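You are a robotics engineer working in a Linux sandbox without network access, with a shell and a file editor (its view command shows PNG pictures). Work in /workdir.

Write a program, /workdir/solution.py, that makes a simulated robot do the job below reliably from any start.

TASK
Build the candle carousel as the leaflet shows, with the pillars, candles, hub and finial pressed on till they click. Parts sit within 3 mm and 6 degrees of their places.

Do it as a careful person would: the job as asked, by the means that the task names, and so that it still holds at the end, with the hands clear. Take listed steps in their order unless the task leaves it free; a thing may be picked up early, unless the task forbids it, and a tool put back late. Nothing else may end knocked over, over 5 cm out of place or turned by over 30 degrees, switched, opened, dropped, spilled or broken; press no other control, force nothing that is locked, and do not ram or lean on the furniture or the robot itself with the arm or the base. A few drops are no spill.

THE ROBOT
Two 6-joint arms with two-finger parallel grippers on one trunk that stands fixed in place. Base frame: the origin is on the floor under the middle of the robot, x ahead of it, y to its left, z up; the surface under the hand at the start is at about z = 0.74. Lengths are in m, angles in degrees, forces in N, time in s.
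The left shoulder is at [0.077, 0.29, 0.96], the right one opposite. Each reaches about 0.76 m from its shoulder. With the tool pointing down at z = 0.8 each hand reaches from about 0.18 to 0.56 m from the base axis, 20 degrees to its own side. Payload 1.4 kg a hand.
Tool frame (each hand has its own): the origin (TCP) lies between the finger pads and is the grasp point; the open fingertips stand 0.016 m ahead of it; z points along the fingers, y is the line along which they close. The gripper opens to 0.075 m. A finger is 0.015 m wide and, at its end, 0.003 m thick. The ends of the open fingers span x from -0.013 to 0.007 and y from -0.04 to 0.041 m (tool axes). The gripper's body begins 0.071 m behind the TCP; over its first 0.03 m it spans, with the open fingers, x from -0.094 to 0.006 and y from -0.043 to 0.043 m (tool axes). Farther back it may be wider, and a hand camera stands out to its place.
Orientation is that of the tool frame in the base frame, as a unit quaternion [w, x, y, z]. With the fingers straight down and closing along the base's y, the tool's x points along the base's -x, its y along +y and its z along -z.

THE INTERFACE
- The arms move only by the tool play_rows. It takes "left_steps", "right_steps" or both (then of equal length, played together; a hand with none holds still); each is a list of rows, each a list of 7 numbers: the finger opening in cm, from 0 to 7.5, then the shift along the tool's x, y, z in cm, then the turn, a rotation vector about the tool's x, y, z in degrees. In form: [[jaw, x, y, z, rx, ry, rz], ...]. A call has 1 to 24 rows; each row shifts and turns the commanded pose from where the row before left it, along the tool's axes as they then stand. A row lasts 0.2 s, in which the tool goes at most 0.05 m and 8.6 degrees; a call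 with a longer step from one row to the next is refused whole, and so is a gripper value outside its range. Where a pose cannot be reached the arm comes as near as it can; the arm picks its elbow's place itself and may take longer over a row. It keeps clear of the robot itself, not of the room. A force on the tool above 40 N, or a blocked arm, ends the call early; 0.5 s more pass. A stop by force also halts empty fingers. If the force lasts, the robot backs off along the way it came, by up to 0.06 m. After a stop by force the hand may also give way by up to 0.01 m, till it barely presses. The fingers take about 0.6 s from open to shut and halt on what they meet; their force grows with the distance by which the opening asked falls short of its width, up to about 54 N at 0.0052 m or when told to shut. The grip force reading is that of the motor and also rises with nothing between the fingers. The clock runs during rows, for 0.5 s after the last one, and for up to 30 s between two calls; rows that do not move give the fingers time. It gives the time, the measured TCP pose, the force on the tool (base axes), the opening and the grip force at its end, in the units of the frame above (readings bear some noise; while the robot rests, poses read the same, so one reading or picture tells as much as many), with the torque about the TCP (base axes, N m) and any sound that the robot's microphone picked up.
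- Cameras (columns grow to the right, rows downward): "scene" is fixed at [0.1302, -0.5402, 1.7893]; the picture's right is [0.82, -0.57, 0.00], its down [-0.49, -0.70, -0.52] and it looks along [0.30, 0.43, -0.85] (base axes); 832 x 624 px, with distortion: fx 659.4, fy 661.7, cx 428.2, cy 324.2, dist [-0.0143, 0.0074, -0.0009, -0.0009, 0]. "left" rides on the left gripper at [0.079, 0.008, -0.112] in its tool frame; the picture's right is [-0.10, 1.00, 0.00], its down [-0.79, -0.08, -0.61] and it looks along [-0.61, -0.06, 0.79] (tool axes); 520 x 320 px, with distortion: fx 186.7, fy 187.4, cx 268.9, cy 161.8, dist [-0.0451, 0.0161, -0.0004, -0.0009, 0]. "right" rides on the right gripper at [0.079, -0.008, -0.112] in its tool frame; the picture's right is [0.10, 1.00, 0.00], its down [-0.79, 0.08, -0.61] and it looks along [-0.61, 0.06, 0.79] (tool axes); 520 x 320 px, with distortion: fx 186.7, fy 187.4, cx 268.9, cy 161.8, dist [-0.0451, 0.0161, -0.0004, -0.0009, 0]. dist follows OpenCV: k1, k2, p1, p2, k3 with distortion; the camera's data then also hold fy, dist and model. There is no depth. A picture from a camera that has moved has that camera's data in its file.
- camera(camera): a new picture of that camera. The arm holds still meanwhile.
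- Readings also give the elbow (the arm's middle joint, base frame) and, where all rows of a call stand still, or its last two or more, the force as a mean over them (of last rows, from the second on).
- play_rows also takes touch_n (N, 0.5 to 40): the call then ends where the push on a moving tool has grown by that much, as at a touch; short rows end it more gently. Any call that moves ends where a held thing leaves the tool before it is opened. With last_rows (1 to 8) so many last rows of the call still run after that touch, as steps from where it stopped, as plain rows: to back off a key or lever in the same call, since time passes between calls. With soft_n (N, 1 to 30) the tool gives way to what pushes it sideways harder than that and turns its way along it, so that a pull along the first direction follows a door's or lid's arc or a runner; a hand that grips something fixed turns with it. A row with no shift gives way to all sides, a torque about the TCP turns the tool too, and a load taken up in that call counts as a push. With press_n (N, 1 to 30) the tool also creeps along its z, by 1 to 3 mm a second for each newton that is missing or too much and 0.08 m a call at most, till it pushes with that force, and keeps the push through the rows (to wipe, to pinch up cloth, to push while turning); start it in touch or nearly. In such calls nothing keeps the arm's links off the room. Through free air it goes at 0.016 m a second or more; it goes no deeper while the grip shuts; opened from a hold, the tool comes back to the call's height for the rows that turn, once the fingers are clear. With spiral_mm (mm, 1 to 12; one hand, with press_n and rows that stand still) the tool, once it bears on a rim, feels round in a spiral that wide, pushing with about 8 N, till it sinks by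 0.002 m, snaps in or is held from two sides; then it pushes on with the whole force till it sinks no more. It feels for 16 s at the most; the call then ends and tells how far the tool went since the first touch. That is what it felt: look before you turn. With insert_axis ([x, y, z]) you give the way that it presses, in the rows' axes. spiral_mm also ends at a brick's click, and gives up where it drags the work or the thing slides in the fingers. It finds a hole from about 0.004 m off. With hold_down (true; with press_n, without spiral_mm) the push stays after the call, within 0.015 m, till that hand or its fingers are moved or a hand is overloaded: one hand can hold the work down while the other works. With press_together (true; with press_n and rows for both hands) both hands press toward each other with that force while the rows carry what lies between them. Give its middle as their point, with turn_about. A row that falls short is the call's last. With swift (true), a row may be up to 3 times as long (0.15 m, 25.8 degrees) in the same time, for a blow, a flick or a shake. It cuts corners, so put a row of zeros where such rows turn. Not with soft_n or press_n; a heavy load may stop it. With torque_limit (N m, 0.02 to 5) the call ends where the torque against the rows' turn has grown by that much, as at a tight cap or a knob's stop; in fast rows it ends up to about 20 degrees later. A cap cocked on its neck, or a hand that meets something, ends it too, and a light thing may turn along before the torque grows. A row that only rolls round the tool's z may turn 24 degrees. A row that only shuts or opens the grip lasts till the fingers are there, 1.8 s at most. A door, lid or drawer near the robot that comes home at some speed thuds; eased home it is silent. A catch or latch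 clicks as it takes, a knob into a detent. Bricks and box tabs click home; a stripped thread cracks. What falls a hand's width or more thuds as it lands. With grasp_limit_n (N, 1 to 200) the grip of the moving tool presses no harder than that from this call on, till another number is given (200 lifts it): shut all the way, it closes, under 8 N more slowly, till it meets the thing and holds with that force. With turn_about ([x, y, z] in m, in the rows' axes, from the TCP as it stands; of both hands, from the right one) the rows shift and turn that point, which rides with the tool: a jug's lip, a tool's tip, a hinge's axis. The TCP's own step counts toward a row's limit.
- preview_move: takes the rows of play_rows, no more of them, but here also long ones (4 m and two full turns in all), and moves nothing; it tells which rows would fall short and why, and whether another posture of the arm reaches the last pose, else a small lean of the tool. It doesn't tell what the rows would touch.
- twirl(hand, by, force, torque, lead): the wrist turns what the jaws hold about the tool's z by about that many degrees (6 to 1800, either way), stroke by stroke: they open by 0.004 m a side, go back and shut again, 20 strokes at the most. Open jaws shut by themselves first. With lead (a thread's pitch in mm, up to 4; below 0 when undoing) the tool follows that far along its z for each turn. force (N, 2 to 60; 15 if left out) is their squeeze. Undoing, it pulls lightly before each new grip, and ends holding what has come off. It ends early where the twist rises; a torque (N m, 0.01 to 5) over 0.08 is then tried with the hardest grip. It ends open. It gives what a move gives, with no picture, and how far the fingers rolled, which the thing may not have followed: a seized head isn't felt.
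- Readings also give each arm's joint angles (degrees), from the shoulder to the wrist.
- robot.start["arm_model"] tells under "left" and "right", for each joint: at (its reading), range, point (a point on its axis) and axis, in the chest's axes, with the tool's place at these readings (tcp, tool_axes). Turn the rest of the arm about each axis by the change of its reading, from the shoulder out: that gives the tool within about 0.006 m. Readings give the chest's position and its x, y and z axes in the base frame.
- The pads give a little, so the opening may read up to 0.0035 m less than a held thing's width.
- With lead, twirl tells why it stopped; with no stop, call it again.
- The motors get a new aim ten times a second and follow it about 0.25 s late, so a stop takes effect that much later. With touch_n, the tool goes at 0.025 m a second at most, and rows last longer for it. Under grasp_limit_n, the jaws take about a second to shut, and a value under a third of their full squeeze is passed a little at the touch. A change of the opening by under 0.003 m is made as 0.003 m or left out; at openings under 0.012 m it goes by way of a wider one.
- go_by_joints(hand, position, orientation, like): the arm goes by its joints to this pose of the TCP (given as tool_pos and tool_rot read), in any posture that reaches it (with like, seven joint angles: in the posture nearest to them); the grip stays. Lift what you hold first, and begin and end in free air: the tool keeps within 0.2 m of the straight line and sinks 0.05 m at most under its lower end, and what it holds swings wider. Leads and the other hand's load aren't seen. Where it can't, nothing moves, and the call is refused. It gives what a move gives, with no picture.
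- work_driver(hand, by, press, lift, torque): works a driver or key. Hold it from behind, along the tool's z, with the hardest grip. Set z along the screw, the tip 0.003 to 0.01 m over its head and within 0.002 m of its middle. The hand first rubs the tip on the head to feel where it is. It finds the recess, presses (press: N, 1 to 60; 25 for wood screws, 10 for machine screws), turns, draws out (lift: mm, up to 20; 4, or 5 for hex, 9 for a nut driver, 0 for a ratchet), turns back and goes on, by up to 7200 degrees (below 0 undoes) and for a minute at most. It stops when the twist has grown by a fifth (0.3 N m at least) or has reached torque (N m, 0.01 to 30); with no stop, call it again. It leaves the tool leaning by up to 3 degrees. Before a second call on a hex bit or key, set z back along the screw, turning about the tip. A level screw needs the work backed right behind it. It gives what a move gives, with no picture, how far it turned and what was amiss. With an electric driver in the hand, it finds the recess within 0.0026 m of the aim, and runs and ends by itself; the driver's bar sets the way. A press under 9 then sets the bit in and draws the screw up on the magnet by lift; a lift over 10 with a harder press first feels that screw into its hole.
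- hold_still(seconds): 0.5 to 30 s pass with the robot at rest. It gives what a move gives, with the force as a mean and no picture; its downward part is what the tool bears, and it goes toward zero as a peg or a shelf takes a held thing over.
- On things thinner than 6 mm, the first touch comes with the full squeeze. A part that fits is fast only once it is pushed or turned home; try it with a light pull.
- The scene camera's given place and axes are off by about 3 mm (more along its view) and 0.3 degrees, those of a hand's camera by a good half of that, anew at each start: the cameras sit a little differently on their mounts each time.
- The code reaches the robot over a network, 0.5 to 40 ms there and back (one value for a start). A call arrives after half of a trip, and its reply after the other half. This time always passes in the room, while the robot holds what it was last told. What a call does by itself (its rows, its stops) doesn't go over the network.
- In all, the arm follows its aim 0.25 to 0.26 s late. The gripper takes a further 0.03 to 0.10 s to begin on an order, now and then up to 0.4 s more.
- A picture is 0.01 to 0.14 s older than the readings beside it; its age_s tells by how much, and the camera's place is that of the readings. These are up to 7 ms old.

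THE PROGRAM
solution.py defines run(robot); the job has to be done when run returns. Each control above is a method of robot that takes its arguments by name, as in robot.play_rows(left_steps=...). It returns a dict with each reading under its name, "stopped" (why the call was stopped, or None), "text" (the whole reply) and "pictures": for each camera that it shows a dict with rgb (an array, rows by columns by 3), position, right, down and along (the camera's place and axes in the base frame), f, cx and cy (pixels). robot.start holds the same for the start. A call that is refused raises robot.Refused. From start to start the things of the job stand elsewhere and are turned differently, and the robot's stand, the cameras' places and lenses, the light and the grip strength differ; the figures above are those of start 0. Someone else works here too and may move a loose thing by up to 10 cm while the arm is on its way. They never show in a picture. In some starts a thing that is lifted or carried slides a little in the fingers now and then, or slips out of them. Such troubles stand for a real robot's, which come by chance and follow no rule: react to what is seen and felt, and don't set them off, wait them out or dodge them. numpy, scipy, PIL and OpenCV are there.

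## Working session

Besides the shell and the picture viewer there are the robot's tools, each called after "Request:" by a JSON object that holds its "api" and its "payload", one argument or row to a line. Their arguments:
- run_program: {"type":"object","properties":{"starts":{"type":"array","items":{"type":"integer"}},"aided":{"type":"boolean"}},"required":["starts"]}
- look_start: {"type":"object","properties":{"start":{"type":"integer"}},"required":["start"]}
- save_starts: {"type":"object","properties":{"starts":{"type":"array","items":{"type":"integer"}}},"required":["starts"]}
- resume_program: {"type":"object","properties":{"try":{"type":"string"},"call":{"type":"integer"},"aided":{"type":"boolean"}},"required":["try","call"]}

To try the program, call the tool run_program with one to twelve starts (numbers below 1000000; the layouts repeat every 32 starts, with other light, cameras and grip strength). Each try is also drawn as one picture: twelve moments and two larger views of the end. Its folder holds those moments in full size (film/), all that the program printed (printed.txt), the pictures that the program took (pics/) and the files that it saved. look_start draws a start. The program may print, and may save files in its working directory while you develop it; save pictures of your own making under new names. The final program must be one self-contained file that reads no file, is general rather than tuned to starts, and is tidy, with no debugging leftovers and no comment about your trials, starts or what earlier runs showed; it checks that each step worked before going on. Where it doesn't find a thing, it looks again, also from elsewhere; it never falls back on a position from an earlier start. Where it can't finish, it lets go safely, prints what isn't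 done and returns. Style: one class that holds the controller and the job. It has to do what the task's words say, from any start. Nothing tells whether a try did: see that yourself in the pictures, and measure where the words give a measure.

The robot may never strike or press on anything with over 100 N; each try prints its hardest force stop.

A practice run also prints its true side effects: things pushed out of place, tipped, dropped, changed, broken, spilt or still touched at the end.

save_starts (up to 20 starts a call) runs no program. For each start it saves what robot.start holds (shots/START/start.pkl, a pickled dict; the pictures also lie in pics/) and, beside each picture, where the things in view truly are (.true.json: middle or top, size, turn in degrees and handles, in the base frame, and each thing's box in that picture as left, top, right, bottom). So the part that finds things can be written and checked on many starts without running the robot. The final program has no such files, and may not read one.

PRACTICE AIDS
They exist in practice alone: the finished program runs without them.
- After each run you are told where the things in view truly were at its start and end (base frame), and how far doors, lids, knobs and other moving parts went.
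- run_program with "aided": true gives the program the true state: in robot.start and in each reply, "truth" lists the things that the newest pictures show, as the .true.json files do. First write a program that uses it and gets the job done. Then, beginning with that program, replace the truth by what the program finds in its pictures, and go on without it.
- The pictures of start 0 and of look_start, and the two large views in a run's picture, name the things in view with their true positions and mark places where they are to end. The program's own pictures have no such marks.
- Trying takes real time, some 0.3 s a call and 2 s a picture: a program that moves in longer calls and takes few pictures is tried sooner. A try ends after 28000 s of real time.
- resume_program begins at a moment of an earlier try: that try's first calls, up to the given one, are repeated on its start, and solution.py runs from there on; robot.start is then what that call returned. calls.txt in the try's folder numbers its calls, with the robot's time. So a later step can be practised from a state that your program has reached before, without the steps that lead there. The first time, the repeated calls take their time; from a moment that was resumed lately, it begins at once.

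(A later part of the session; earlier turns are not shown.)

```bash
cd /workdir && cat src/i_job.py
```

```text
    # ------------------------------------------------------------ handling

    def engage(self, arm, jaw):
        """Get the other arm out of the way and choose this one's opening."""
        self.park(self.other(arm))
        arm.jaw = jaw

    def close_in(self, move, jaw):
        """Bring the open jaws close to a part and look at it, following it if it has moved."""
        arm, part = move.arm, move.part
        self.engage(arm, jaw)
        for _ in range(2):
            expected = part.T
            self.travel(arm, backed(expected @ move.hold))
            view = self.look(arm)
            self.review(view, part if part.kind in self.fallen else None)
            self.note("confirm", part.kind, "%.2f/%d" % agreement(view.cache["found"], part), part in self.things, gap(expected, part.T)[:3] / MM, gap(expected, part.T)[3:] / DEG)
            if part in self.loose() and belies(view, part) and belies(self.align(view), part):
                self.lose(part)
            if part not in self.things or np.isinf(self.rate(arm, part.T @ move.hold, jaw, self.solids(part), ease=1)):
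                raise Trouble(f"the {part.kind} lies otherwise than expected")
            if alike(part.kind, expected, part.T):
                break

    def lose(self, part):
        """Forget where a part is, so that it is looked for anew, lying in any way."""
        self.assume(part, part.T, None, FIRM)
        self.things = [thing for thing in self.things if thing is not part]
        self.fallen.add(part.kind)
        part.seat = None

    def grasp(self, move):
        """Take hold of a part, if it lies as the move expects."""
        arm, part = move.arm, move.part
        self.attempt = part.T @ move.hold
        self.close_in(move, move.grip.opening or JAWS[part.kind])
        self.glide(arm, part.T @ move.hold, 0.008)
        self.look(arm)
        self.settle(arm, part.T @ move.hold, 1 * MM, 1.2 * MM)
        if np.linalg.norm(gap(arm.hand.T, part.T @ move.hold)[:3]) > 4 * MM:
            self.note("kept", gap(arm.hand.T, part.T @ move.hold)[:3] / MM, arm.force)
            self.glide(arm, backed(arm.hand.T))
            raise Trouble(f"something keeps the jaws from the {part.kind}")
        self.shut(move)

    def shut(self, move):
        """Shut the jaws on a part. Where they come askew: gently at first, and hard once it is off its support."""
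        arm, part, grip, jaw = move.arm, move.part, move.grip, move.arm.jaw
        point = apply(move.hold @ inv(grip.hold), grip.point)
        held = inv(arm.hand.T) @ part.T @ grip.hold @ inv((grip.becomes or grip).hold)
        if grip.becomes or grip.askew:
            self.set_jaw(arm, 0, grasp_limit_n=GENTLE)
            self.note("gentle", round(arm.opening / MM, 1))
            self.play(arm, [raised(arm.command, 8 * MM)], firm=True)
        self.set_jaw(arm, 0, grasp_limit_n=200)
        self.note("shut", round(arm.opening / MM, 1), round((grip.width or 0) / MM, 1), gap(part.T @ move.hold, arm.hand.T)[:3] / MM)
        misfit = abs(arm.opening + PAD_GIVE - grip.width) if grip.width else 0
        if arm.opening < EMPTY or misfit > (5 if grip.askew else 3.5) * MM:
            self.let_go(arm, jaw)
            if not part.seat:
                self.lose(part)
            raise Trouble(f"the jaws missed the {part.kind}")
        axis = long_axis(part.kind, held)
        R = swing(unit(Y - axis * axis[1]), Y) @ held[:3, :3]
        if part.kind == "vane" and arm.opening < SQUARE:
            face = R[:, np.abs(R[1]).argmax()]
            R = swing(face * np.sign(face[1]), Y) @ R
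        doubt = IN_HAND * (1 + grip.askew) + (part.kind == "yoke") * np.r_[0, 0, 0, 3 * DEG * np.abs(R[:, 2])]
        doubt += spread(1, 6) * (grip.width is None)
        self.assume(part, arm.hand.T @ pose(apply(held, point) * (1, 0, 1) - R @ point, R), arm.hand, doubt, point)
        arm.load = part

    def let_go(self, arm, jaw):
        arm.load = None
        self.set_jaw(arm, jaw)
        self.glide(arm, backed(arm.hand.T))

    def check_load(self, arm, view):
        """Find what the hand holds anew if a picture shows that it has slid. Tells whether it has stayed put."""
        part, before, doubt = arm.load, arm.load.local, self.doubt(arm.load)
        self.check_built(self.align(view))
        self.note("load", "%.2f/%d" % agreement(view.cache["found"], part))
        if not shows(view, part, 0.5):
            slides = self.rng.normal(0, np.maximum(SLIDE, 2 * doubt), (4000, 6)) * self.rng.uniform(0.2, 1, (4000, 1))
            hits, best = math.prod(agreement(view.cache["found"], part)), None
            self.things.remove(part)
            canvas = make_canvas(view, self.things + self.robot_parts, self.table)
            self.probe.kind, self.probe.shape = part.kind, part.shape
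            sightings = [self.sight(canvas, part.T @ spin(turn * DEG), arm.hand, 0)
                         for turn in ((0, -8, 8, -16, 16) if part.kind == "yoke" else (0,))]
            sightings.append(self.best_sighting(canvas, arm.hand.T @ nudged(pose(), slides) @ before, arm.hand, 0))
            self.things.append(part)
            self.note("SLID?", "%.0f" % hits, *["%.2f/%.0f" % (one.share, one.hits) for one in sightings])
            for sighting in sightings:
                if sighting.share > 0.4 and sighting.hits > (1.25 * hits + 4) * (1 if sighting.share > 0.6 else 1.6):
                    hits, best = sighting.hits, nearest_turn(sighting.T, part.T, SYMMETRY.get(part.kind))
            if best is not None:
                self.assume(part, best, arm.hand, IN_HAND, apply(inv(best), arm.hand.T[:3, 3]))
                self.align(view)
                self.note("SLID", gap(before, part.local)[:3] / MM, gap(before, part.local)[3:] / DEG)
        change = gap(before, part.local)
        return np.linalg.norm(change[:3]) < 4 * MM and np.linalg.norm(change[3:]) < 5 * DEG

    def carrying(self, arm, T, near):
        """The tool's pose, close to `near`, that gives the load pose T or one that is as good."""
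        return nearest_turn(T, near @ arm.load.local, KEYED.get(arm.load.kind)) @ inv(arm.load.local)

    def bear(self, arm, tool, force):
        """The command that presses the load down with this force while the tool is at that pose."""
        return straining(arm, tool, apply(tool, arm.load.local[:3, 3]), force)

    def descend(self, arm, tool, depth):
        """Lower the load in small steps to so far past the pose of its first touch. Returns how deep it got.

        Above the mouth the steps centre the load; below it they bear down a notch harder whenever it sticks.
        """
        tip, notch = apply(arm.load.local, TIPS.get(arm.load.kind, np.zeros(3))), 3.5 * MM / softness(arm, arm.joints)
        lag, centring, sinking, force, height = gap(arm.hand.anchor, arm.command)[:3], np.zeros(3), 0.0, 0.0, np.inf
        most = 1.3 if tool[2, 3] > TABLE_Z + YOKE_TOP + 30 * MM else 2.7
        trace = []
        for count in range(28):
            miss = apply(arm.hand.T, tip) - apply(tool, tip)
            sank, height, aside = height - miss[2], miss[2], miss * (1, 1, 0)
            stuck, astray = sank < 0.6 * MM, aside - within(aside, 1.2 * MM)
            trace.append("%.1f,%.1f,%.1f/%.1f" % (*(miss / MM), force))
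            if height < -depth or stuck and (force > most or height < min(2 * MM - depth, -SUNK)):
                break
            if height > 3.5 * MM and count > 13:
                self.note("way", *trace)
                raise Trouble(f"something is in the way of the {arm.load.kind}")
            step = 3.5 * MM if 3 * MM - depth < height < -4 * MM or height > 9 * MM else 2 * MM
            if height > 2.5 * MM:
                waiting = np.linalg.norm(aside) > 1.2 * MM and height < 6 * MM and count < 10
                centring = within(centring - 0.7 * aside, 10 * MM)
                sinking = min(sinking + (stuck and not waiting) * 1.5 * MM, 9 * MM)
                step = 0 if waiting else step - min(np.linalg.norm(aside) / 2, 1 * MM)
            else:
                centring = within(centring - 0.6 * astray, 10 * MM)
                force = force + notch if stuck else force / 2 if sank > 1.2 * MM else force
            goal = pose(lag + centring - sinking * Z) @ self.bear(arm, raised(tool, height - step), force)
            if not self.play(arm, line(arm.command, goal, 0.008)):
                raise Trouble(f"the {arm.name} arm falls short")
        self.note("down", len(trace), *[t for t in trace if float(t.split(",")[2].split("/")[0]) < 3.5])
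        return -height

    def enter(self, arm, mouth, near, depth, dabs):
        """Bring the load to the pose at which it first touches, and dab about there till it sinks in."""
        expected, host = mouth.T, mouth.host
        for count, aim in enumerate(SEARCH[:dabs]):
            self.glide(arm, self.carrying(arm, raised(mouth.T, 13 * MM), near), 0.006)
            if count % 3 == 1:
                self.review(self.look())
            view = self.picture(arm)
            if count and host in self.rotor() and arm.load.kind in POKES:
                self.find_spin(view, self.first("turntable"), math.pi / len(SYMMETRY[host.kind]), 5)
            self.check_load(arm, view)
            if not self.stays(mouth, expected, 12 * MM):
                raise Trouble(f"the place for the {arm.load.kind} has moved")
            tool = pose(aim) @ self.carrying(arm, mouth.T, near)
            if self.descend(arm, tool, depth) > SUNK:
                return
            self.pull(arm, raised(tool, 16 * MM))
            self.jostle(host)
            self.loosen(arm.load, IN_HAND / 2)
        raise Trouble(f"the {arm.load.kind} would not go in")

    def stays(self, place, T, tolerance):
        """Whether a place is still about there."""
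        return (place.host is None or place.host in self.things) and np.linalg.norm(gap(place.T, T)[:3]) < tolerance

    def pull(self, arm, tool):
        """Raise the load to this pose of the tool against friction."""
        for force in (0.7, 1.5, 3):
            self.play(arm, line(arm.command, self.bear(arm, tool, -force), 0.015))
            if arm.hand.T[2, 3] > tool[2, 3] - 1.5 * MM:
                break

    def jostle(self, thing):
        """Allow for what a touch does to the thing and to those that bear it."""
        while thing is not None:
            self.loosen(thing, PLAY.get(thing.kind, FIRM) if thing.play is None else thing.play)
            thing = thing.parent

    def push_home(self, arm, place, near, forces):
        """Press the load straight down onto its seat with these forces. Tells whether it has clicked."""
        offset = arm.load.T[:3, 3] - place.T[:3, 3]
        point = place.T[:3, 3] + within(offset * (1, 1, 0), 1 * MM) + offset * Z
        upright = self.carrying(arm, pose(point, place.T[:3, :3]), near)
        self.note("home", offset / MM, gap(upright, arm.hand.T)[3:] / DEG, "soft %.1f" % (softness(arm, arm.joints) / MM))
        clicked = self.press(arm, upright, point, forces)
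        self.jostle(place.host)
        return clicked and place.clicks

    def press(self, arm, tool, point, forces):
        """Bear down at a point with one force after the other, till a click is heard. Tells whether it is."""
        snaps = self.snaps
        for force in np.minimum(forces, min(28, MOST_LEAD / softness(arm, arm.joints))):
            up, down = (np.linspace(1, force, min(most, round(force / step) + 2))[1:]
                        for most, step in ((14, 1.5), (9, 2.5)))
            course = np.r_[up, force, force, down[-2::-1], 0.5 if force < 6 else -0.7]
            self.play(arm, list(straining(arm, tool, point, course)), firm=True)
            self.note("push", round(force, 1), gap(tool, arm.hand.T)[:3] / MM, self.snaps - snaps)
            if self.snaps > snaps:
                return True
        return False

    def pin(self, part, place):
        """Take a part to stand on the axis of its place; its height stays to be measured."""
        seen = inv(place.T) @ part.T
        play = PLAY.get(part.kind, FIRM) if part.play is None else part.play
        self.assume(part, raised(nearest_turn(place.T, part.T, KEYED.get(part.kind)), seen[2, 3]), place.host,
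                    np.maximum(play, spread(0, 0, 1.5, 2)), TIPS.get(part.kind, np.zeros(3)))

    def release(self, arm, place, clicked):
        """Let go of the load, and count it as built in if it has clicked or is seen to stand in a seat."""
        part, seating = arm.load, place in self.seats[arm.load.kind]
        if place.host is None:
            self.suppose(part, nearest_turn(place.T, part.T, KEYED.get(part.kind)))
            self.restless.add(part)
        else:
            self.pin(part, place)
        if place in self.seats["yoke"]:
            self.first("turntable").play = GUIDED
            self.pin(self.first("turntable"), self.seats["turntable"][0])
        self.let_go(arm, arm.opening + JAW_PLAY)
        view = self.picture(arm)
        if place.host is not None and place.height(part) > PROUD:
            self.note("high", round(place.height(part) / MM, 1))
            self.pick(view, part, pose(np.outer(np.linspace(-place.height(part), 0, 5), Z)) @ part.anchor)
        if place in self.seats["turntable"] + self.seats["hub"]:
            self.find_spin(view, part, math.pi / len(SYMMETRY[part.kind]))
        self.align(view)
        self.note("RELEASED", part.kind, "%.2f/%d" % agreement(view.cache["found"], part), (inv(place.T) @ part.T)[:3, 3] / MM, "tilt %.1f" % (tilt_of(inv(place.T) @ part.T) / DEG))
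        highest = place.depth - 3 * MM if self.pressings.get(part, 0) < 2 else 3 * MM
        part.seat = place if seating and (clicked or shows(view, part, 0.3) and place.height(part) < highest) else None
        if seating:
            self.served.add(place)
        if part.seat and part not in self.pressings:
            sure = clicked and place.height(part) < 1.6 * MM
            self.pressings[part], self.setbacks = TRUST[part.kind] if sure and place.clicks else 0, 0
        if not part.seat and not shows(view, part, 0.3):
            self.lose(part)
        self.review(view)

    def deliver(self, arm, wish=None):
        """Put the load at the place wished for, or else wherever it can be gripped anew."""
        for _ in range(4):
            place, near = self.destination(arm, wish)
            if wish and place.host is not wish.host:
                self.failures.append(self.attempt)
            self.attempt = near
            mouths = [Place(place.host, raised(place.at, place.depth))]
            if place in self.seats["yoke"]:
                rod = self.first("turntable")
                mouths.insert(0, Place(rod, inv(rod.T) @ pose(apply(rod.T, ROD_TOP), place.T[:3, :3])))
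            expected = mouths[0].T
            self.travel(arm, self.carrying(arm, raised(expected, 25 * MM), near))
            self.loosen(arm.load, IN_HAND)
            steady = self.check_load(arm, self.picture(arm))
< truncated lines 260-265 >
...006)
            self.play(arm, line(arm.command, self.bear(arm, self.carrying(arm, place.T, near), 1), 0.003))
        else:
            for mouth in mouths:
                self.enter(arm, mouth, near, place.depth - 2.7 * MM, 12 if place in self.seats[arm.load.kind] else 6)
            clicked = self.push_home(arm, place, near, place.forces)
        self.release(arm, place, clicked)

    def lift(self, arm, sure):
        """Raise the load off the table. Unless the jaws' gap has made sure what it is, a picture has to."""
        part, start = arm.load, arm.hand.T
        self.glide(arm, raised(start, HOVER if sure else HOVER / 2), 0.008)
        for eye in (arm, None):
            view = self.picture(eye)
            self.check_load(arm, view)
            share, count = agreement(view.cache["found"], part)
            if sure or (shows(view, part, 0.35) if eye else share > 0.6 and count > 20):
                return
        self.glide(arm, raised(start, -6 * MM), 0.005)
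        self.let_go(arm, arm.opening + JAW_PLAY)
        self.lose(part)
        raise Trouble(f"the jaws do not seem to hold the {part.kind}")

    def draw_out(self, arm, holder):
        """Rock the load up out of its hole, and see that it has not wedged there and taken the holder along."""
        part, start, beat = arm.load, arm.hand.T, np.arange(1, 25)
        upright = pose(part.T[:3, 3], swing(part.T[:3, 2], Z) @ part.T[:3, :3])
        for rock in (1.2 * DEG, 2.5 * DEG, 4 * DEG):
            rocking = rock * np.c_[np.cos(beat), np.sin(beat)] * np.minimum(np.minimum(beat, 24 - beat) / 3, 1)[:, None]
            tools = nudged(upright, np.c_[np.outer(beat * 0.8 * MM, Z), rocking, 0 * beat]) @ inv(part.local)
            self.play(arm, [self.bear(arm, tool, -1) for tool in tools])
            self.pull(arm, raised(tools[-1], 12 * MM))
            self.jostle(holder)
            view = self.look(arm)
            share, count = agreement(view.cache["found"], *self.riders(holder))
            self.note("DRAWN", holder.kind, "%.2f/%d" % (share, count), gap(start, arm.hand.T)[:3] / MM, gap(tools[-1], arm.hand.T)[3:] / DEG)
            if share > 0.4 or count < 25:
                return
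            self.glide(arm, start, 0.005)
        self.suppose(part, part.T, holder)
        self.let_go(arm, JAWS[part.kind])
        raise Trouble(f"the {part.kind} sticks in the {holder.kind}")

    def carry(self, move):
        """Take a part to the place that a move names."""
        self.note("MOVE", move.part.kind, move.arm.name, "cost %.1f" % move.cost, "from", move.part.T[:3, 3] / MM, "to", move.place.host.kind if move.place.host else "table", move.place.T[:3, 3] / MM, "grip", move.grip.point / MM, move.grip.hold[:3, 2].round(2), "askew" * move.grip.askew, "turns" * bool(move.grip.becomes), move.grip.opening or "", move.grip.hold[:3, 1].round(2))
        arm, holder = move.arm, move.part.parent
        self.pressings.pop(move.part, None)
        self.grasp(move)
        arm.wish = move.place
        if holder is None:
            self.lift(arm, move.grip.width is not None)
        else:
            self.draw_out(arm, holder)
            self.glide(arm, raised(arm.hand.T, HOVER / 2), 0.008)
        self.deliver(arm, move.place)

    def waylay(self, vane, rate):
        """The first good pinch along a creeping vane's way, if any, with the vane's pose there and its time."""
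        start, found = vane.anchor, None
        for ahead in range(13, 110 if self.surveyed else 30, 5):
            vane.anchor = crept(start, ahead * rate)
            move = min(self.pinches(vane, moving=True), default=Move())
            if move.cost < 4.8:
                found = move, vane.T, self.time + ahead
                break
        vane.anchor = start
        return found

    def catch(self, move, meeting, due, rate):
        """Hold wide jaws over the pose at which a creeping vane is due, take it there and lay it down anew."""
        if due > self.time + 30:
            self.note("WAIT", meeting[:3, 3] / MM, "cost %.1f due %.1f" % (move.cost, due))
            return self.pause(min(due - self.time - 26, 30))
        arm, self.attempt = move.arm, meeting @ move.hold
        self.note("CATCH", meeting[:3, 3] / MM, "rate %.1f cost %.1f due %.1f" % (rate / DEG, move.cost, due), arm.name, move.hold[:3, 2].round(2), move.hold[:3, 1].round(2))
        arm.jaw = WIDE
        if self.surveyed:
            self.park(self.other(arm))
        else:
            self.look(arm)
        self.travel(arm, raised(backed(self.attempt, 30 * MM), 20 * MM))
        self.pause(max(due - self.time - SHUTTING - 2.5, 0.5))
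        seen = self.time
        move.part.anchor = expected = crept(meeting, rate * (seen - due))
        self.review(self.look(arm))
        vane = next((thing for thing in self.loose("vane") if tilt_of(inv(expected) @ thing.T) < 20 * DEG
                     and np.linalg.norm(gap(expected, thing.T) * (1, 1, 1, 0, 0, 0.1)) < 70 * MM), None)
        if vane is None:
            raise Trouble("the creeping vane is not where it was heading")
        self.pause(0.5)
        self.note("caught up", gap(expected, vane.T)[:3] / MM, vane.T[:3, 3] / MM, "lead %.1f" % (self.time - seen + SHUTTING))
        vane.anchor = crept(vane.anchor, rate * (self.time - seen + SHUTTING))
        move = min(self.pinches(vane, True, arm), default=None)
        if move is None:
            raise Trouble("the vane has crept out of the jaws' way")
        self.note("repinch %.1f" % move.cost, gap(arm.hand.T, vane.T @ move.hold)[3:] / DEG)
        self.glide(arm, raised(vane.T @ move.hold, -1.5 * MM), 0.01)
        self.settle(arm, raised(vane.T @ move.hold, -1.5 * MM), 5 * MM, 2 * MM)
        self.shut(move)
        self.lift(arm, False)
        self.park(self.other(arm))
        self.review(self.look())
        self.deliver(arm, self.plan_pinch(vane, self.solids(vane), [move]).place)

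    def calm(self):
        """Go after the creeping vane that strays most; before the survey, only if it strays. Tells whether it has."""
        rates = self.creeping()
        straying = {vane: self.straying(vane.T, 100 * rate) for vane, rate in rates.items()}
        for vane in sorted(rates, key=straying.get, reverse=True):
            if (self.surveyed or straying[vane]) and (meeting := self.waylay(vane, rates[vane])):
                self.catch(*meeting, rates[vane])
                return True
        return False

    def turn_rotor(self, kind, turn):
        """Push one of the rotor's trees or vanes along with a fingertip."""
        move, rotor = self.plan_poke(kind, turn), self.first("turntable")
        self.note("POKE", kind, round(turn / DEG), "cost %.1f" % move.cost)
        if move.arm is None:
            raise Trouble("the rotor cannot be turned")
        arm, (lead, touch) = move.arm, np.copysign(POKES[kind][2:], turn)
        offset, self.attempt = move.hold[:3, 3] - self.poke_point(move.part, -lead), move.hold
        self.engage(arm, 0)
        self.travel(arm, raised(move.hold, HOVER))
        self.look(arm)
        angles = np.r_[np.linspace(-lead, turn - touch, math.ceil(abs(turn + lead) / (5 * DEG))), turn - 0.8 * lead]
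        tools = pose(offset + [self.poke_point(move.part, angle) for angle in angles], move.hold[:3, :3])
        self.glide(arm, tools[0], 0.008)
        self.settle(arm, tools[0], 2 * MM, 2 * MM)
        self.play(arm, list(reading_for(arm, tools)))
        self.glide(arm, raised(arm.hand.T, HOVER))
        rotor.anchor = rotor.anchor @ spin(turn)
        view = self.picture(arm)
        self.find_spin(view, rotor, 21 * DEG)
        self.align(view)

    # ------------------------------------------------------------ the job

    def built(self):
        return [thing for thing in self.things if thing.seat]

    def unclicked(self):
        """How many more of the built-in parts have to be heard to click."""
        return sum(part.seat.clicks for part in self.built()) - self.snaps + self.pops

    def amiss(self):
        """The built-in part that is likeliest not to be home, if one is heard or seen not to be."""
        if self.unclicked() > 0:
            parts = [part for part in self.built() if part.seat.clicks]
        else:
            self.pressings.update({part: TRUST[part.kind] for part in self.built() if part.seat.clicks})
            parts = [part for part in self.built()
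                     if not part.seat.clicks and part.seat.height(part) > PROUD and self.pressings.get(part, 0) < 2]
        return min(parts, key=lambda part: self.pressings.get(part, 0)) if parts and self.patience else None

    def press_again(self, part):
        """Press once more on a built-in part."""
        self.note("REPRESS", part.kind, part.T[:3, 3] / MM, self.snaps, self.pops, self.unclicked(), round(part.seat.height(part) / MM, 1))
        self.pressings[part], self.patience = self.pressings.get(part, 0) + 1, self.patience - 1
        if part.kind == "pillar" and self.first("yoke").seat:
            return self.press_through_yoke(part)
        seat, start = part.seat, self.station(part, replace(part.seat, at=part.local))
        move = self.cheapest(part, start, [start], [0])
        if move.arm:
            self.grasp(move)
            self.push_home(move.arm, seat, move.arm.hand.T, seat.forces[1:] if seat.clicks else [seat.force + 2])
            self.release(move.arm, seat, seat.clicks)

    def press_through_yoke(self, pillar):
        """Press a pillar home with a fingertip on the yoke's arm above it."""
        base = self.first("base")
        point = apply(base.T, pillar.seat.at[:3, 3] * (0.92, 0.92, 0) + YOKE_TOP * Z)
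        move = Move()
        for turn in sorted(wrap(ALL_ROUND), key=abs) if len(self.vacant("vane")) < 6 else [0]:
            pokes = 1.5 * math.ceil(abs(turn) / POKE - 0.01)
            if move.cost > pokes + 2.5:
                option = self.stroke([(point + 4 * MM * Z, self.solids(turn=turn))], 3 * MM)
                move = min(move, replace(option, cost=option.cost + pokes, turn=turn))
        self.note("THROUGH", "%.1f" % move.cost, round(move.turn / DEG), move.arm and (move.arm.name, move.hold[:3, 2].round(2), move.hold[:3, 1].round(2)))
        if move.cost == np.inf:
            raise Trouble("no finger gets at the yoke")
        if move.turn:
            self.pressings[pillar] -= 0.7
            return self.turn_rotor("vane", np.clip(move.turn, -POKE, POKE))
        self.attempt = move.hold
        self.engage(move.arm, 0)
        self.travel(move.arm, backed(move.hold))
        self.look(move.arm)
        move.hold[:3, 3] += apply(base.T, pillar.seat.at[:3, 3] * (0.92, 0.92, 0) + YOKE_TOP * Z) - point
        self.glide(move.arm, raised(move.hold, 1 * MM), 0.008)
        self.settle(move.arm, move.hold, 1.5 * MM, 2 * MM)
        self.press(move.arm, raised(move.arm.hand.T, -3 * MM), point, pillar.seat.force + np.array([2, 7]))
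        self.glide(move.arm, backed(raised(move.hold, 4 * MM)), 0.008)
        self.jostle(self.first("yoke"))

    def advance(self, kind):
        """Do the next thing toward seating a part of this kind."""
        parts = self.loose(kind)
        if self.first("base") not in self.things:
            return self.search("base", 10)
        if not parts:
            return self.search(kind, 10)
        parts = [part for part in parts if part not in self.restless]
        if not parts:
            return self.pause(5)
        move = kind in ("turntable", "pillar", "yoke") and self.clearing(kind == "yoke") or self.choose(parts)
        if move.part is None:
            part = parts[self.rng.integers(len(parts))]
            move = self.plan_pinch(part, self.solids(part))
        if move.part is None:
            self.lose(part)
            self.search(kind, 1)
            raise Trouble(f"the hands cannot get at the {kind}")
        if move.turn:
            self.turn_rotor(POKED[kind], np.clip(move.turn, -POKE, POKE))
        else:
            self.carry(move)

    def inspect(self):
        """Look the carousel over from both sides."""
        middle = apply(self.first("base").T, 0.14 * Z)
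        for part in self.built():
            self.loosen(part, spread(0, 0, 0.7, 0))
        for arm in self.arms:
            self.engage(arm, WIDE)
            self.travel(arm, self.vantage(arm, middle, 0.3, 0.88, unit((middle - arm.foot) * (1, 1, 0))))
            self.review(self.look(arm))
        self.note("INSPECT", *["%s %.1f" % (part.kind[:3], part.seat.height(part) / MM) for part in self.built()])

    def empty_hands(self):
        """Set down whatever a setback has left in a hand."""
        for arm in self.arms:
            if arm.load and arm.opening < EMPTY:
                self.lose(arm.load)
                arm.load = None
            elif arm.load and arm.load.seat:
                self.release(arm, arm.load.seat, True)
            elif arm.load:
                wish, arm.wish = arm.wish, None
                self.glide(arm, raised(arm.hand.T, HOVER), 0.008, firm=True)
                self.check_load(arm, self.picture(arm))
                self.deliver(arm, wish)

    def step(self):
        """Look anew and do what is due. Tells whether a last look has found all in place."""
        self.empty_hands()
        self.pause(0.5)
        self.review(self.look() if self.surveyed else self.measure_table(self.look()))
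        if self.calm():
            return False
        part, kind = self.amiss(), next((kind for kind in SEATS if self.vacant(kind)), None)
        done, self.inspected = self.inspected and not (part or kind), not (part or kind)
        if not self.surveyed:
            self.survey()
        elif part:
            self.press_again(part)
        elif kind:
            self.advance(kind)
        elif not done:
            self.inspect()
        return done

    def build(self):
        """Take one step after the other, till the job is done or there are too many setbacks in a row."""
        for _ in range(200):
            self.note("STEP", next((kind for kind in SEATS if self.vacant(kind)), None) if self.surveyed else "survey")
            try:
                if self.setbacks > 10 or self.step():
                    return
            except Trouble as trouble:
                self.note("TROUBLE", trouble)
                self.setbacks += 1
                self.failures.append(self.attempt)
                print("Setback:", trouble)

    def run(self):
        parking = [functools.partial(self.park, arm) for arm in self.arms]
        for step in (self.build, self.empty_hands, self.empty_hands, *parking):
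            try:
                step()
            except Trouble as trouble:
                print("Setback:", trouble)
        left = [f"{len(self.vacant(kind))} x {kind} not built in" for kind in SEATS if self.vacant(kind)]
        left += [f"{self.unclicked()} not heard to click"] * (self.unclicked() > 0)
        print("Not done: " + ", ".join(left) if left else "All parts are built in.")
```

```bash
cd /workdir && cat src/f_control.py
```

```text
from e_body import *
# ---------------------------------------------------------------- the controller and the job

TOUCHING = np.array([20, 20, 7.5])     # force readings that the joints' friction does not explain
MOST_LEAD = 0.228                    # of the command over the tool, beyond which the arm counts as blocked
SHUTTING = 6.0                       # seconds in which wide jaws come down and close gently on a vane
POKE, REGRIP = 60 * DEG, 4.0     # the rotor's turn by one poke, and the cost of gripping anew
SURVEY = ((0.22, 0.12), (0.1, 0.1), (0.12, 0.44), (0.36, 0.42))     # from the table's near edge and to the side
KIT = {"leaflet": 1, "base": 1, "tray": 1, "rack": 1, "yoke": 1, "turntable": 1, "block": 1, "hub": 1, "pillar": 3,
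       "candle": 3, "vane": 6, "tree": 3, "finial": 1}


class Trouble(Exception):
    """A step that did not work as planned."""


@dataclass(eq=False)
class Arm:
    name: str
    foot: np.ndarray
    hand: Frame                 # anchored at the reading
    camera: Frame
    fingers: list
    command: np.ndarray
    jaw: float = WIDE
    opening: float = WIDE
    joints: np.ndarray = None
    force: np.ndarray = None
    load: Frame = None
    wish: Place = None          # where the load is to go


@dataclass(order=True)
class Sighting:
    """A pose that a picture suggests for a thing, with the share of its edges that are seen there."""
    merit: float = 0
    share: float = 0
    T: np.ndarray = field(default=None, compare=False)
    holder: Frame = field(default=None, compare=False)
    size: int = field(default=0, compare=False)
    hits: float = field(default=0, compare=False)


@dataclass
class Station:
    """A place for a part after a turn of the rotor, with the cost and the tool's pose there by arm and grip."""
    place: Place
    turn: float
    penalty: float
    costs: np.ndarray
    tools: np.ndarray


@dataclass(eq=False)
class Move:
    """One carry of a part to a place, after a turn of the rotor, or a touch with a fingertip.

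    `hold` is the tool's pose: for a carry in the part's frame, for a touch in the room.
    """
    cost: float = np.inf
    part: Frame = None
    arm: Arm = None
    grip: Grip = None
    hold: np.ndarray = None
    place: Place = None
    turn: float = 0.0

    def __lt__(self, other):
        return self.cost < other.cost


class Carousel:
    """Finds the kit's parts, builds the carousel from them and checks each step."""

    def __init__(self, robot):
        self.robot = robot
        self.state, self.covariance, self.used = np.zeros(330), np.zeros((330, 330)), 0
        self.things, self.robot_parts, self.snaps, self.pops = [], [], 0, 0
        self.arms = [self.make_arm(name, robot.start) for name in HANDS]
        self.scene = self.track(Frame(camera_pose(robot.start["pictures"]["scene"])), spread(3, 0.3, 4))
        self.casts = {name: table_colour(picture["rgb"]) for name, picture in robot.start["pictures"].items()}
        self.kit = [Frame(pose(), None, kind, SHAPES[kind]) for kind, count in KIT.items() for _ in range(count)]
        self.table, self.rng = np.array([(0.35, -0.5), (0.8, 0.6)]), np.random.default_rng(0)
        self.tried = []
        self.probe, self.fallen, self.restless, self.served, self.homes = Frame(pose()), set(), set(), set(), set()
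        self.pressings, self.patience, self.setbacks, self.attempt, self.failures = {}, 40, 0, pose(), []
        self.surveyed, self.inspected = False, False
        self.seats = {kind: [Place(self.first(host), at, depth, force) for at in poses]
                      for kind, (host, poses, depth, force) in SEATS.items()}
        self.read(robot.start)

    def first(self, kind):
        return next(thing for thing in self.kit if thing.kind == kind)

    def riders(self, thing):
        """The thing and the known things that move with it."""
        return [rider for rider in self.things if any(frame is thing for frame, _, _ in lineage(rider))]

    def other(self, arm):
        return self.arms[1 - self.arms.index(arm)]

    def make_arm(self, name, start):
        reading = tool_pose(start, name)
        hand = self.track(Frame(reading), ARM_SPREAD)
        hand.error[6:10] = SAG
        camera = self.track(Frame(inv(reading) @ camera_pose(start["pictures"][name]), hand), spread(1.8, 0.2))
        fingers = [Frame(pose(), hand, "finger", shape) for shape in FINGER_SHAPES]
        self.robot_parts += fingers + [Frame(pose(), hand, "palm", PALM_SHAPE)]
        foot = np.add(start["chest position"], start["arm_model"][name]["point"][0])
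        return Arm(name, foot, hand, camera, fingers, reading)

    # ------------------------------------------------------------ the joint estimate

    def track(self, frame, deviations):
        """Let the frame's error start afresh at zero with these standard deviations."""
        if not len(frame.rows):
            frame.rows = np.arange(self.used, self.used + len(deviations))
            frame.error, frame.basis = self.state[self.used:self.used + len(deviations)], np.eye(6, len(deviations))
            self.used += len(deviations)
        frame.error[:] = self.covariance[frame.rows] = self.covariance[:, frame.rows] = 0
        self.loosen(frame, deviations)
        return frame

    def loosen(self, frame, deviations):
        self.covariance[frame.rows, frame.rows] += deviations ** 2

    def assume(self, thing, T, parent, deviations, pivot=None):
        """Take the thing to have pose T and to move with that parent; it may be turned about its pivot."""
        thing.parent, thing.anchor = parent, T if parent is None else inv(parent.T) @ T
        self.track(thing, deviations)
        thing.basis[:3, 3:] = skew(thing.anchor[:3, :3] @ (thing.shape.centre if pivot is None else pivot))

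    def doubt(self, frame):
        """Standard deviations of the frame's pose in its parent."""
        return np.sqrt(np.diag(frame.basis @ self.covariance[np.ix_(frame.rows, frame.rows)] @ frame.basis.T))

    def fit(self, view, wanted, free, reaches, prior=None):
        """Move the free frames till the wanted things' outlines lie on the picture's edges.

        Returns the outlines, and the rows and information with which `learn` narrows the covariance.
        """
        rows = np.concatenate([frame.rows for frame in free])
        prior = self.state.copy() if prior is None else prior
        spread_of, found, information = self.covariance[np.ix_(rows, rows)], [], np.zeros((len(rows), len(rows)))
        for stage, reach in enumerate(reaches):
            if stage % 2 == 0:
                found = outlines(view, wanted, self.things + self.robot_parts, reach=reach)
            for _ in range(2 if found else 0):
                rates, offsets, trust = edge_equations(found, free, reach)
                drift = (self.state - prior)[rows]
                offsets = offsets + rates @ drift
                for scale in (reach, 0.5 * reach, max(0.6, 0.3 * reach)):
                    weight = trust / (1 + ((offsets - rates @ drift) / scale) ** 2) ** 2 / max(1, reach / 2) ** 2
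                    information = rates.T @ (rates * weight[:, None])
                    gain = np.linalg.solve(np.eye(len(rows)) + information @ spread_of, rates.T @ (weight * offsets))
                    drift = spread_of @ gain
                self.state[:] = prior + self.covariance[:, rows] @ gain
        for outline in found:
            match(outline, 1.5)
        return found, (rows, information)

    def learn(self, rows, information):
        columns = self.covariance[:, rows]
        self.covariance -= columns @ np.linalg.solve(np.eye(len(rows)) + information @ columns[rows],
                                                     information) @ columns.T
        self.covariance = (self.covariance + self.covariance.T) / 2

    # ------------------------------------------------------------ moving

    def read(self, reply):
        """Take over the time and the readings of both arms."""
        self.time = reply["t"]
        for arm in self.arms:
            joints = np.delete(reply[arm.name + "_joint angles"], 2) * DEG
            if arm.joints is not None:
                rows, kept = arm.hand.rows[-6:], math.exp(-np.linalg.norm(joints - arm.joints) / (25 * DEG))
                self.state[rows] *= kept
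                self.covariance[rows] *= kept
                self.covariance[:, rows] *= kept
                self.covariance[rows, rows] += (1 - kept ** 2) * SLACK ** 2
            arm.joints, arm.opening, arm.force = joints, reply[arm.name + "_opening"], reply[arm.name + "_ft_force"]
            arm.hand.anchor, arm.hand.basis = tool_pose(reply, arm.name), error_basis(arm, joints)
            for finger, sign in zip(arm.fingers, (1, -1)):
                finger.anchor = pose(sign * arm.opening / 2 * Y)

    def play(self, arm, targets, firm=False, **options):
        """Command the tool through these poses, one row each where they are near enough.

        Tells whether the arm could follow; a stop by force is a trouble unless the move is meant to be firm.
        """
        targets = [T for start, end in zip([arm.command, *targets], targets) for T in line(start, end, 0.048)]
        for first in range(0, len(targets), 24):
            rows, command = [], arm.command
            for T in targets[first:first + 24]:
                step = inv(command) @ T
                row = np.r_[100 * arm.jaw, 100 * step[:3, 3], rotvec(step[:3, :3]) / DEG].round(2)
                command = command @ pose(row[1:4] / 100, rot(row[4:] * DEG))
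                rows.append(row.tolist())
            try:
                reply = self.robot.play_rows(**{arm.name + "_steps": rows}, **options)
            except self.robot.Refused as refusal:
                raise Trouble(f"a move was refused: {refusal}") from refusal
            self.read(reply)
            heard = "".join(reply["text"].split("heard:")[1:])
            self.snaps += heard.count("snap") + heard.count("click")
            self.pops += heard.count("pop")
            held_up = reply["stopped"] or "out of reach" in reply["text"]
            arm.command = arm.hand.anchor if held_up else command
            if arm.load and arm.opening < EMPTY:
                raise Trouble(f"the {arm.load.kind} slipped out")
            if reply["stopped"] and not firm:
                raise Trouble(f"the {arm.name} arm was stopped")
            if held_up:
                return False
        return True

    def pause(self, seconds):
        self.read(self.robot.hold_still(seconds=seconds))

    def glide(self, arm, goal, stride=0.012, **options):
        """Move the tool straight to a true pose."""
        return self.play(arm, line(arm.command, reading_for(arm, goal), stride), **options)

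    def set_jaw(self, arm, jaw, **options):
        arm.jaw = min(jaw, WIDE)
        self.play(arm, [arm.command], firm=True, **options)

    def settle(self, arm, goal, across, along):
        """Creep to a true pose despite friction, unless something is in the way."""
        for _ in range(6):
            miss = gap(arm.hand.T, goal)
            if np.linalg.norm(miss[:2]) < across and abs(miss[2]) < along or (np.abs(arm.force) > TOUCHING).any():
                break
            self.play(arm, line(arm.command, nudged(arm.command, miss * (1, 1, 0.8, 0.5, 0.5, 0.5)), 0.006))

    def rotor(self):
        """The built-in things that turn with the turntable."""
        return [thing for thing in self.riders(self.first("turntable")) if thing.seat]

    def turning(self, turn):
        """The motion of the rotor when it is turned so far."""
        axle = self.seats["turntable"][0].T
        return axle @ spin(turn) @ inv(axle)

    def solids(self, ignored=None, turn=0.0):
        """What an arm has to keep clear of, also as it would stand after a turn of the rotor."""
        rotor, motion = self.rotor() if turn else (), self.turning(turn)
        return [(TRUNK, pose())] + [(thing.shape, motion @ thing.T if thing in rotor else thing.T)
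                                    for thing in self.things if thing is not ignored]

    def room(self, arm, q, balls, solids):
        """The arm's clearance from the solids and from the other arm in each of these postures."""
        other = self.other(arm)
        centres, radii = body_balls(arm, q, balls)
        theirs, their_radii = body_balls(other, other.joints[None], BULK)
        ours, our_radii = body_balls(arm, q, BULK)
        apart = np.linalg.norm(ours[:, :, None] - theirs[0], axis=-1) - our_radii[:, None] - their_radii
        return np.minimum(clearance(centres, radii, solids), apart.min((1, 2)))

    def route(self, arm, goal):
        """A clear way to a true pose, as postures with their clearances."""
        balls = np.vstack([hand_balls(arm.opening), load_balls(arm.load)]) if arm.load else hand_balls(arm.jaw)
        solids, start = self.solids(arm.load), arm.hand.T
        (first, last), (_, slack) = joints_for(arm, np.array([start, goal]))
        if slack < -3 * DEG:
            raise Trouble(f"out of the {arm.name} arm's reach")
        ends = self.room(arm, np.array([first, last]), balls, solids)
        for batch, plans in enumerate(via_postures(arm, start, goal, self.rng)):
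            paths = [posture_path(arm, [first, *vias, last]) for vias in plans]
            rooms = np.split(self.room(arm, np.vstack([q for q, _ in paths]), balls, solids),
                             np.cumsum([len(q) for q, _ in paths])[:-1])
            options = []
            for (q, travelled), room in zip(paths, rooms):
                away = np.maximum(np.array([travelled, travelled[-1] - travelled]) - 0.06, 0)
                needed = (np.minimum(ends - 2 * MM, 0.8 * ends)[:, None] + 0.15 * away).min(0)
                if (room >= np.minimum(needed, (14 - batch) * MM)).all():
                    tight = max((np.minimum(needed, 28 * MM) - room).max(), 0) / MM
                    options.append(((np.diff(travelled) / stride_for(room[1:])).sum() + 2 * tight, q, travelled, room))
            if options:
                return min(options, key=lambda option: option[0])[1:]
        raise Trouble(f"no clear way for the {arm.name} arm")

    def travel(self, arm, goal):
        """Move to a true pose around whatever stands in the way, slowly where there is little room."""
        for _ in range(3):
            q, travelled, room = self.route(arm, goal)
            stride = np.minimum(stride_for(room), 0.012 + 0.4 * np.minimum(travelled, travelled[-1] - travelled))
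            clock = np.r_[0, np.cumsum(np.diff(travelled) / np.minimum(stride[1:], stride[:-1]))]
            ticks = np.linspace(0, clock[-1], math.ceil(clock[-1] + 0.01) + 1)[1:]
            q = np.stack([np.interp(ticks, clock, column) for column in q.T], 1)
            if self.play(arm, list(reading_for(arm, linkage(arm, q)[2]))):
                lag = gap(arm.command, arm.hand.anchor)
                if np.linalg.norm(lag[:3]) > 25 * MM:
                    self.glide(arm, raised(arm.hand.T, HOVER), firm=True)
                    raise Trouble(f"the {arm.name} arm has met something")
                arm.command = nudged(arm.command, lag * (0.3, 0.3, 0.45, 0.3, 0.3, 0.3))
                return
            if np.linalg.norm(gap(arm.hand.T, goal) * (1, 1, 1, 0.1, 0.1, 0.1)) < 15 * MM:
                return
        raise Trouble(f"the {arm.name} arm falls short")

    def park(self, arm):
        if np.abs(arm.joints - PARKED).max() > 10 * DEG:
            self.travel(arm, linkage(arm, PARKED)[2])

    # ------------------------------------------------------------ looking

    def picture(self, arm=None):
        name, camera = (arm.name, arm.camera) if arm else ("scene", self.scene)
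        return make_view(self.robot.camera(camera=name)["pictures"][name], camera, self.casts[name])

    def look(self, arm=None):
        return self.align(self.picture(arm))

    def align(self, view):
        """Bring the estimate into line with a picture."""
        arm, prior = next((arm for arm in self.arms if arm.camera is view.camera), None), self.state.copy()
        wanted = self.things + (arm.fingers if arm and not arm.load else [])
        free = list({frame: 0 for end in wanted + [view.camera] for frame, _, _ in lineage(end) if len(frame.rows)})
        for thing in self.things:
            self.loosen(thing, spread(0.1, 0.05, 0.03))
        unsure = self.doubt(arm.hand)[3:].max() / DEG if arm else 0
        if unsure > 0.6:
            fixed = [thing for thing in wanted if thing.parent is not arm.hand]
            turn = best_turn(view, outlines(view, fixed, self.things + self.robot_parts, 6, 8), min(6, 2.5 * unsure))
            nudge = gap(arm.hand.T, view.T @ pose(R=rot(turn)) @ inv(arm.camera.local))
            pull = self.covariance[:, arm.hand.rows] @ arm.hand.basis.T
            self.state += pull @ np.linalg.solve(arm.hand.basis @ pull[arm.hand.rows], nudge)
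        found, evidence = self.fit(view, wanted, free, (6, 4, 3, 2, 1.5) if unsure > 0.6 else (4, 3, 2, 1.5), prior)
        self.learn(*evidence)
        view.cache["found"] = found
        return view

    def pick(self, view, thing, anchors, bias=0, marks=None):
        """Give a thing the anchor at which a picture shows most edges of the marks, by default of all that it bears."""
        merits = []
        for thing.anchor in anchors:
            found = outlines(view, marks or self.riders(thing), self.things + self.robot_parts)
            for outline in found:
                match(outline, 2)
            merits.append(sum((o.trust * np.exp(-(o.offsets / 2.5) ** 2) - 0.3).sum() for o in found))
        merits[0] += bias
        thing.anchor = anchors[np.argmax(merits)]
        self.note("pick", thing.kind, gap(anchors[0], thing.anchor) / np.repeat([MM, DEG], 3), bias, int(max(merits) - merits[0]), int(max(merits) - np.median(merits)))

    def find_spin(self, view, thing, most, bias=0, marks=None):
        """Spin a thing by the angle up to `most` that fits a picture best."""
        self.pick(view, thing, thing.anchor @ spin(np.r_[0, np.arange(-most, most + 0.01, 3 * DEG)]), bias, marks)
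        self.loosen(thing, spread(0, 0, 0, 3))
```

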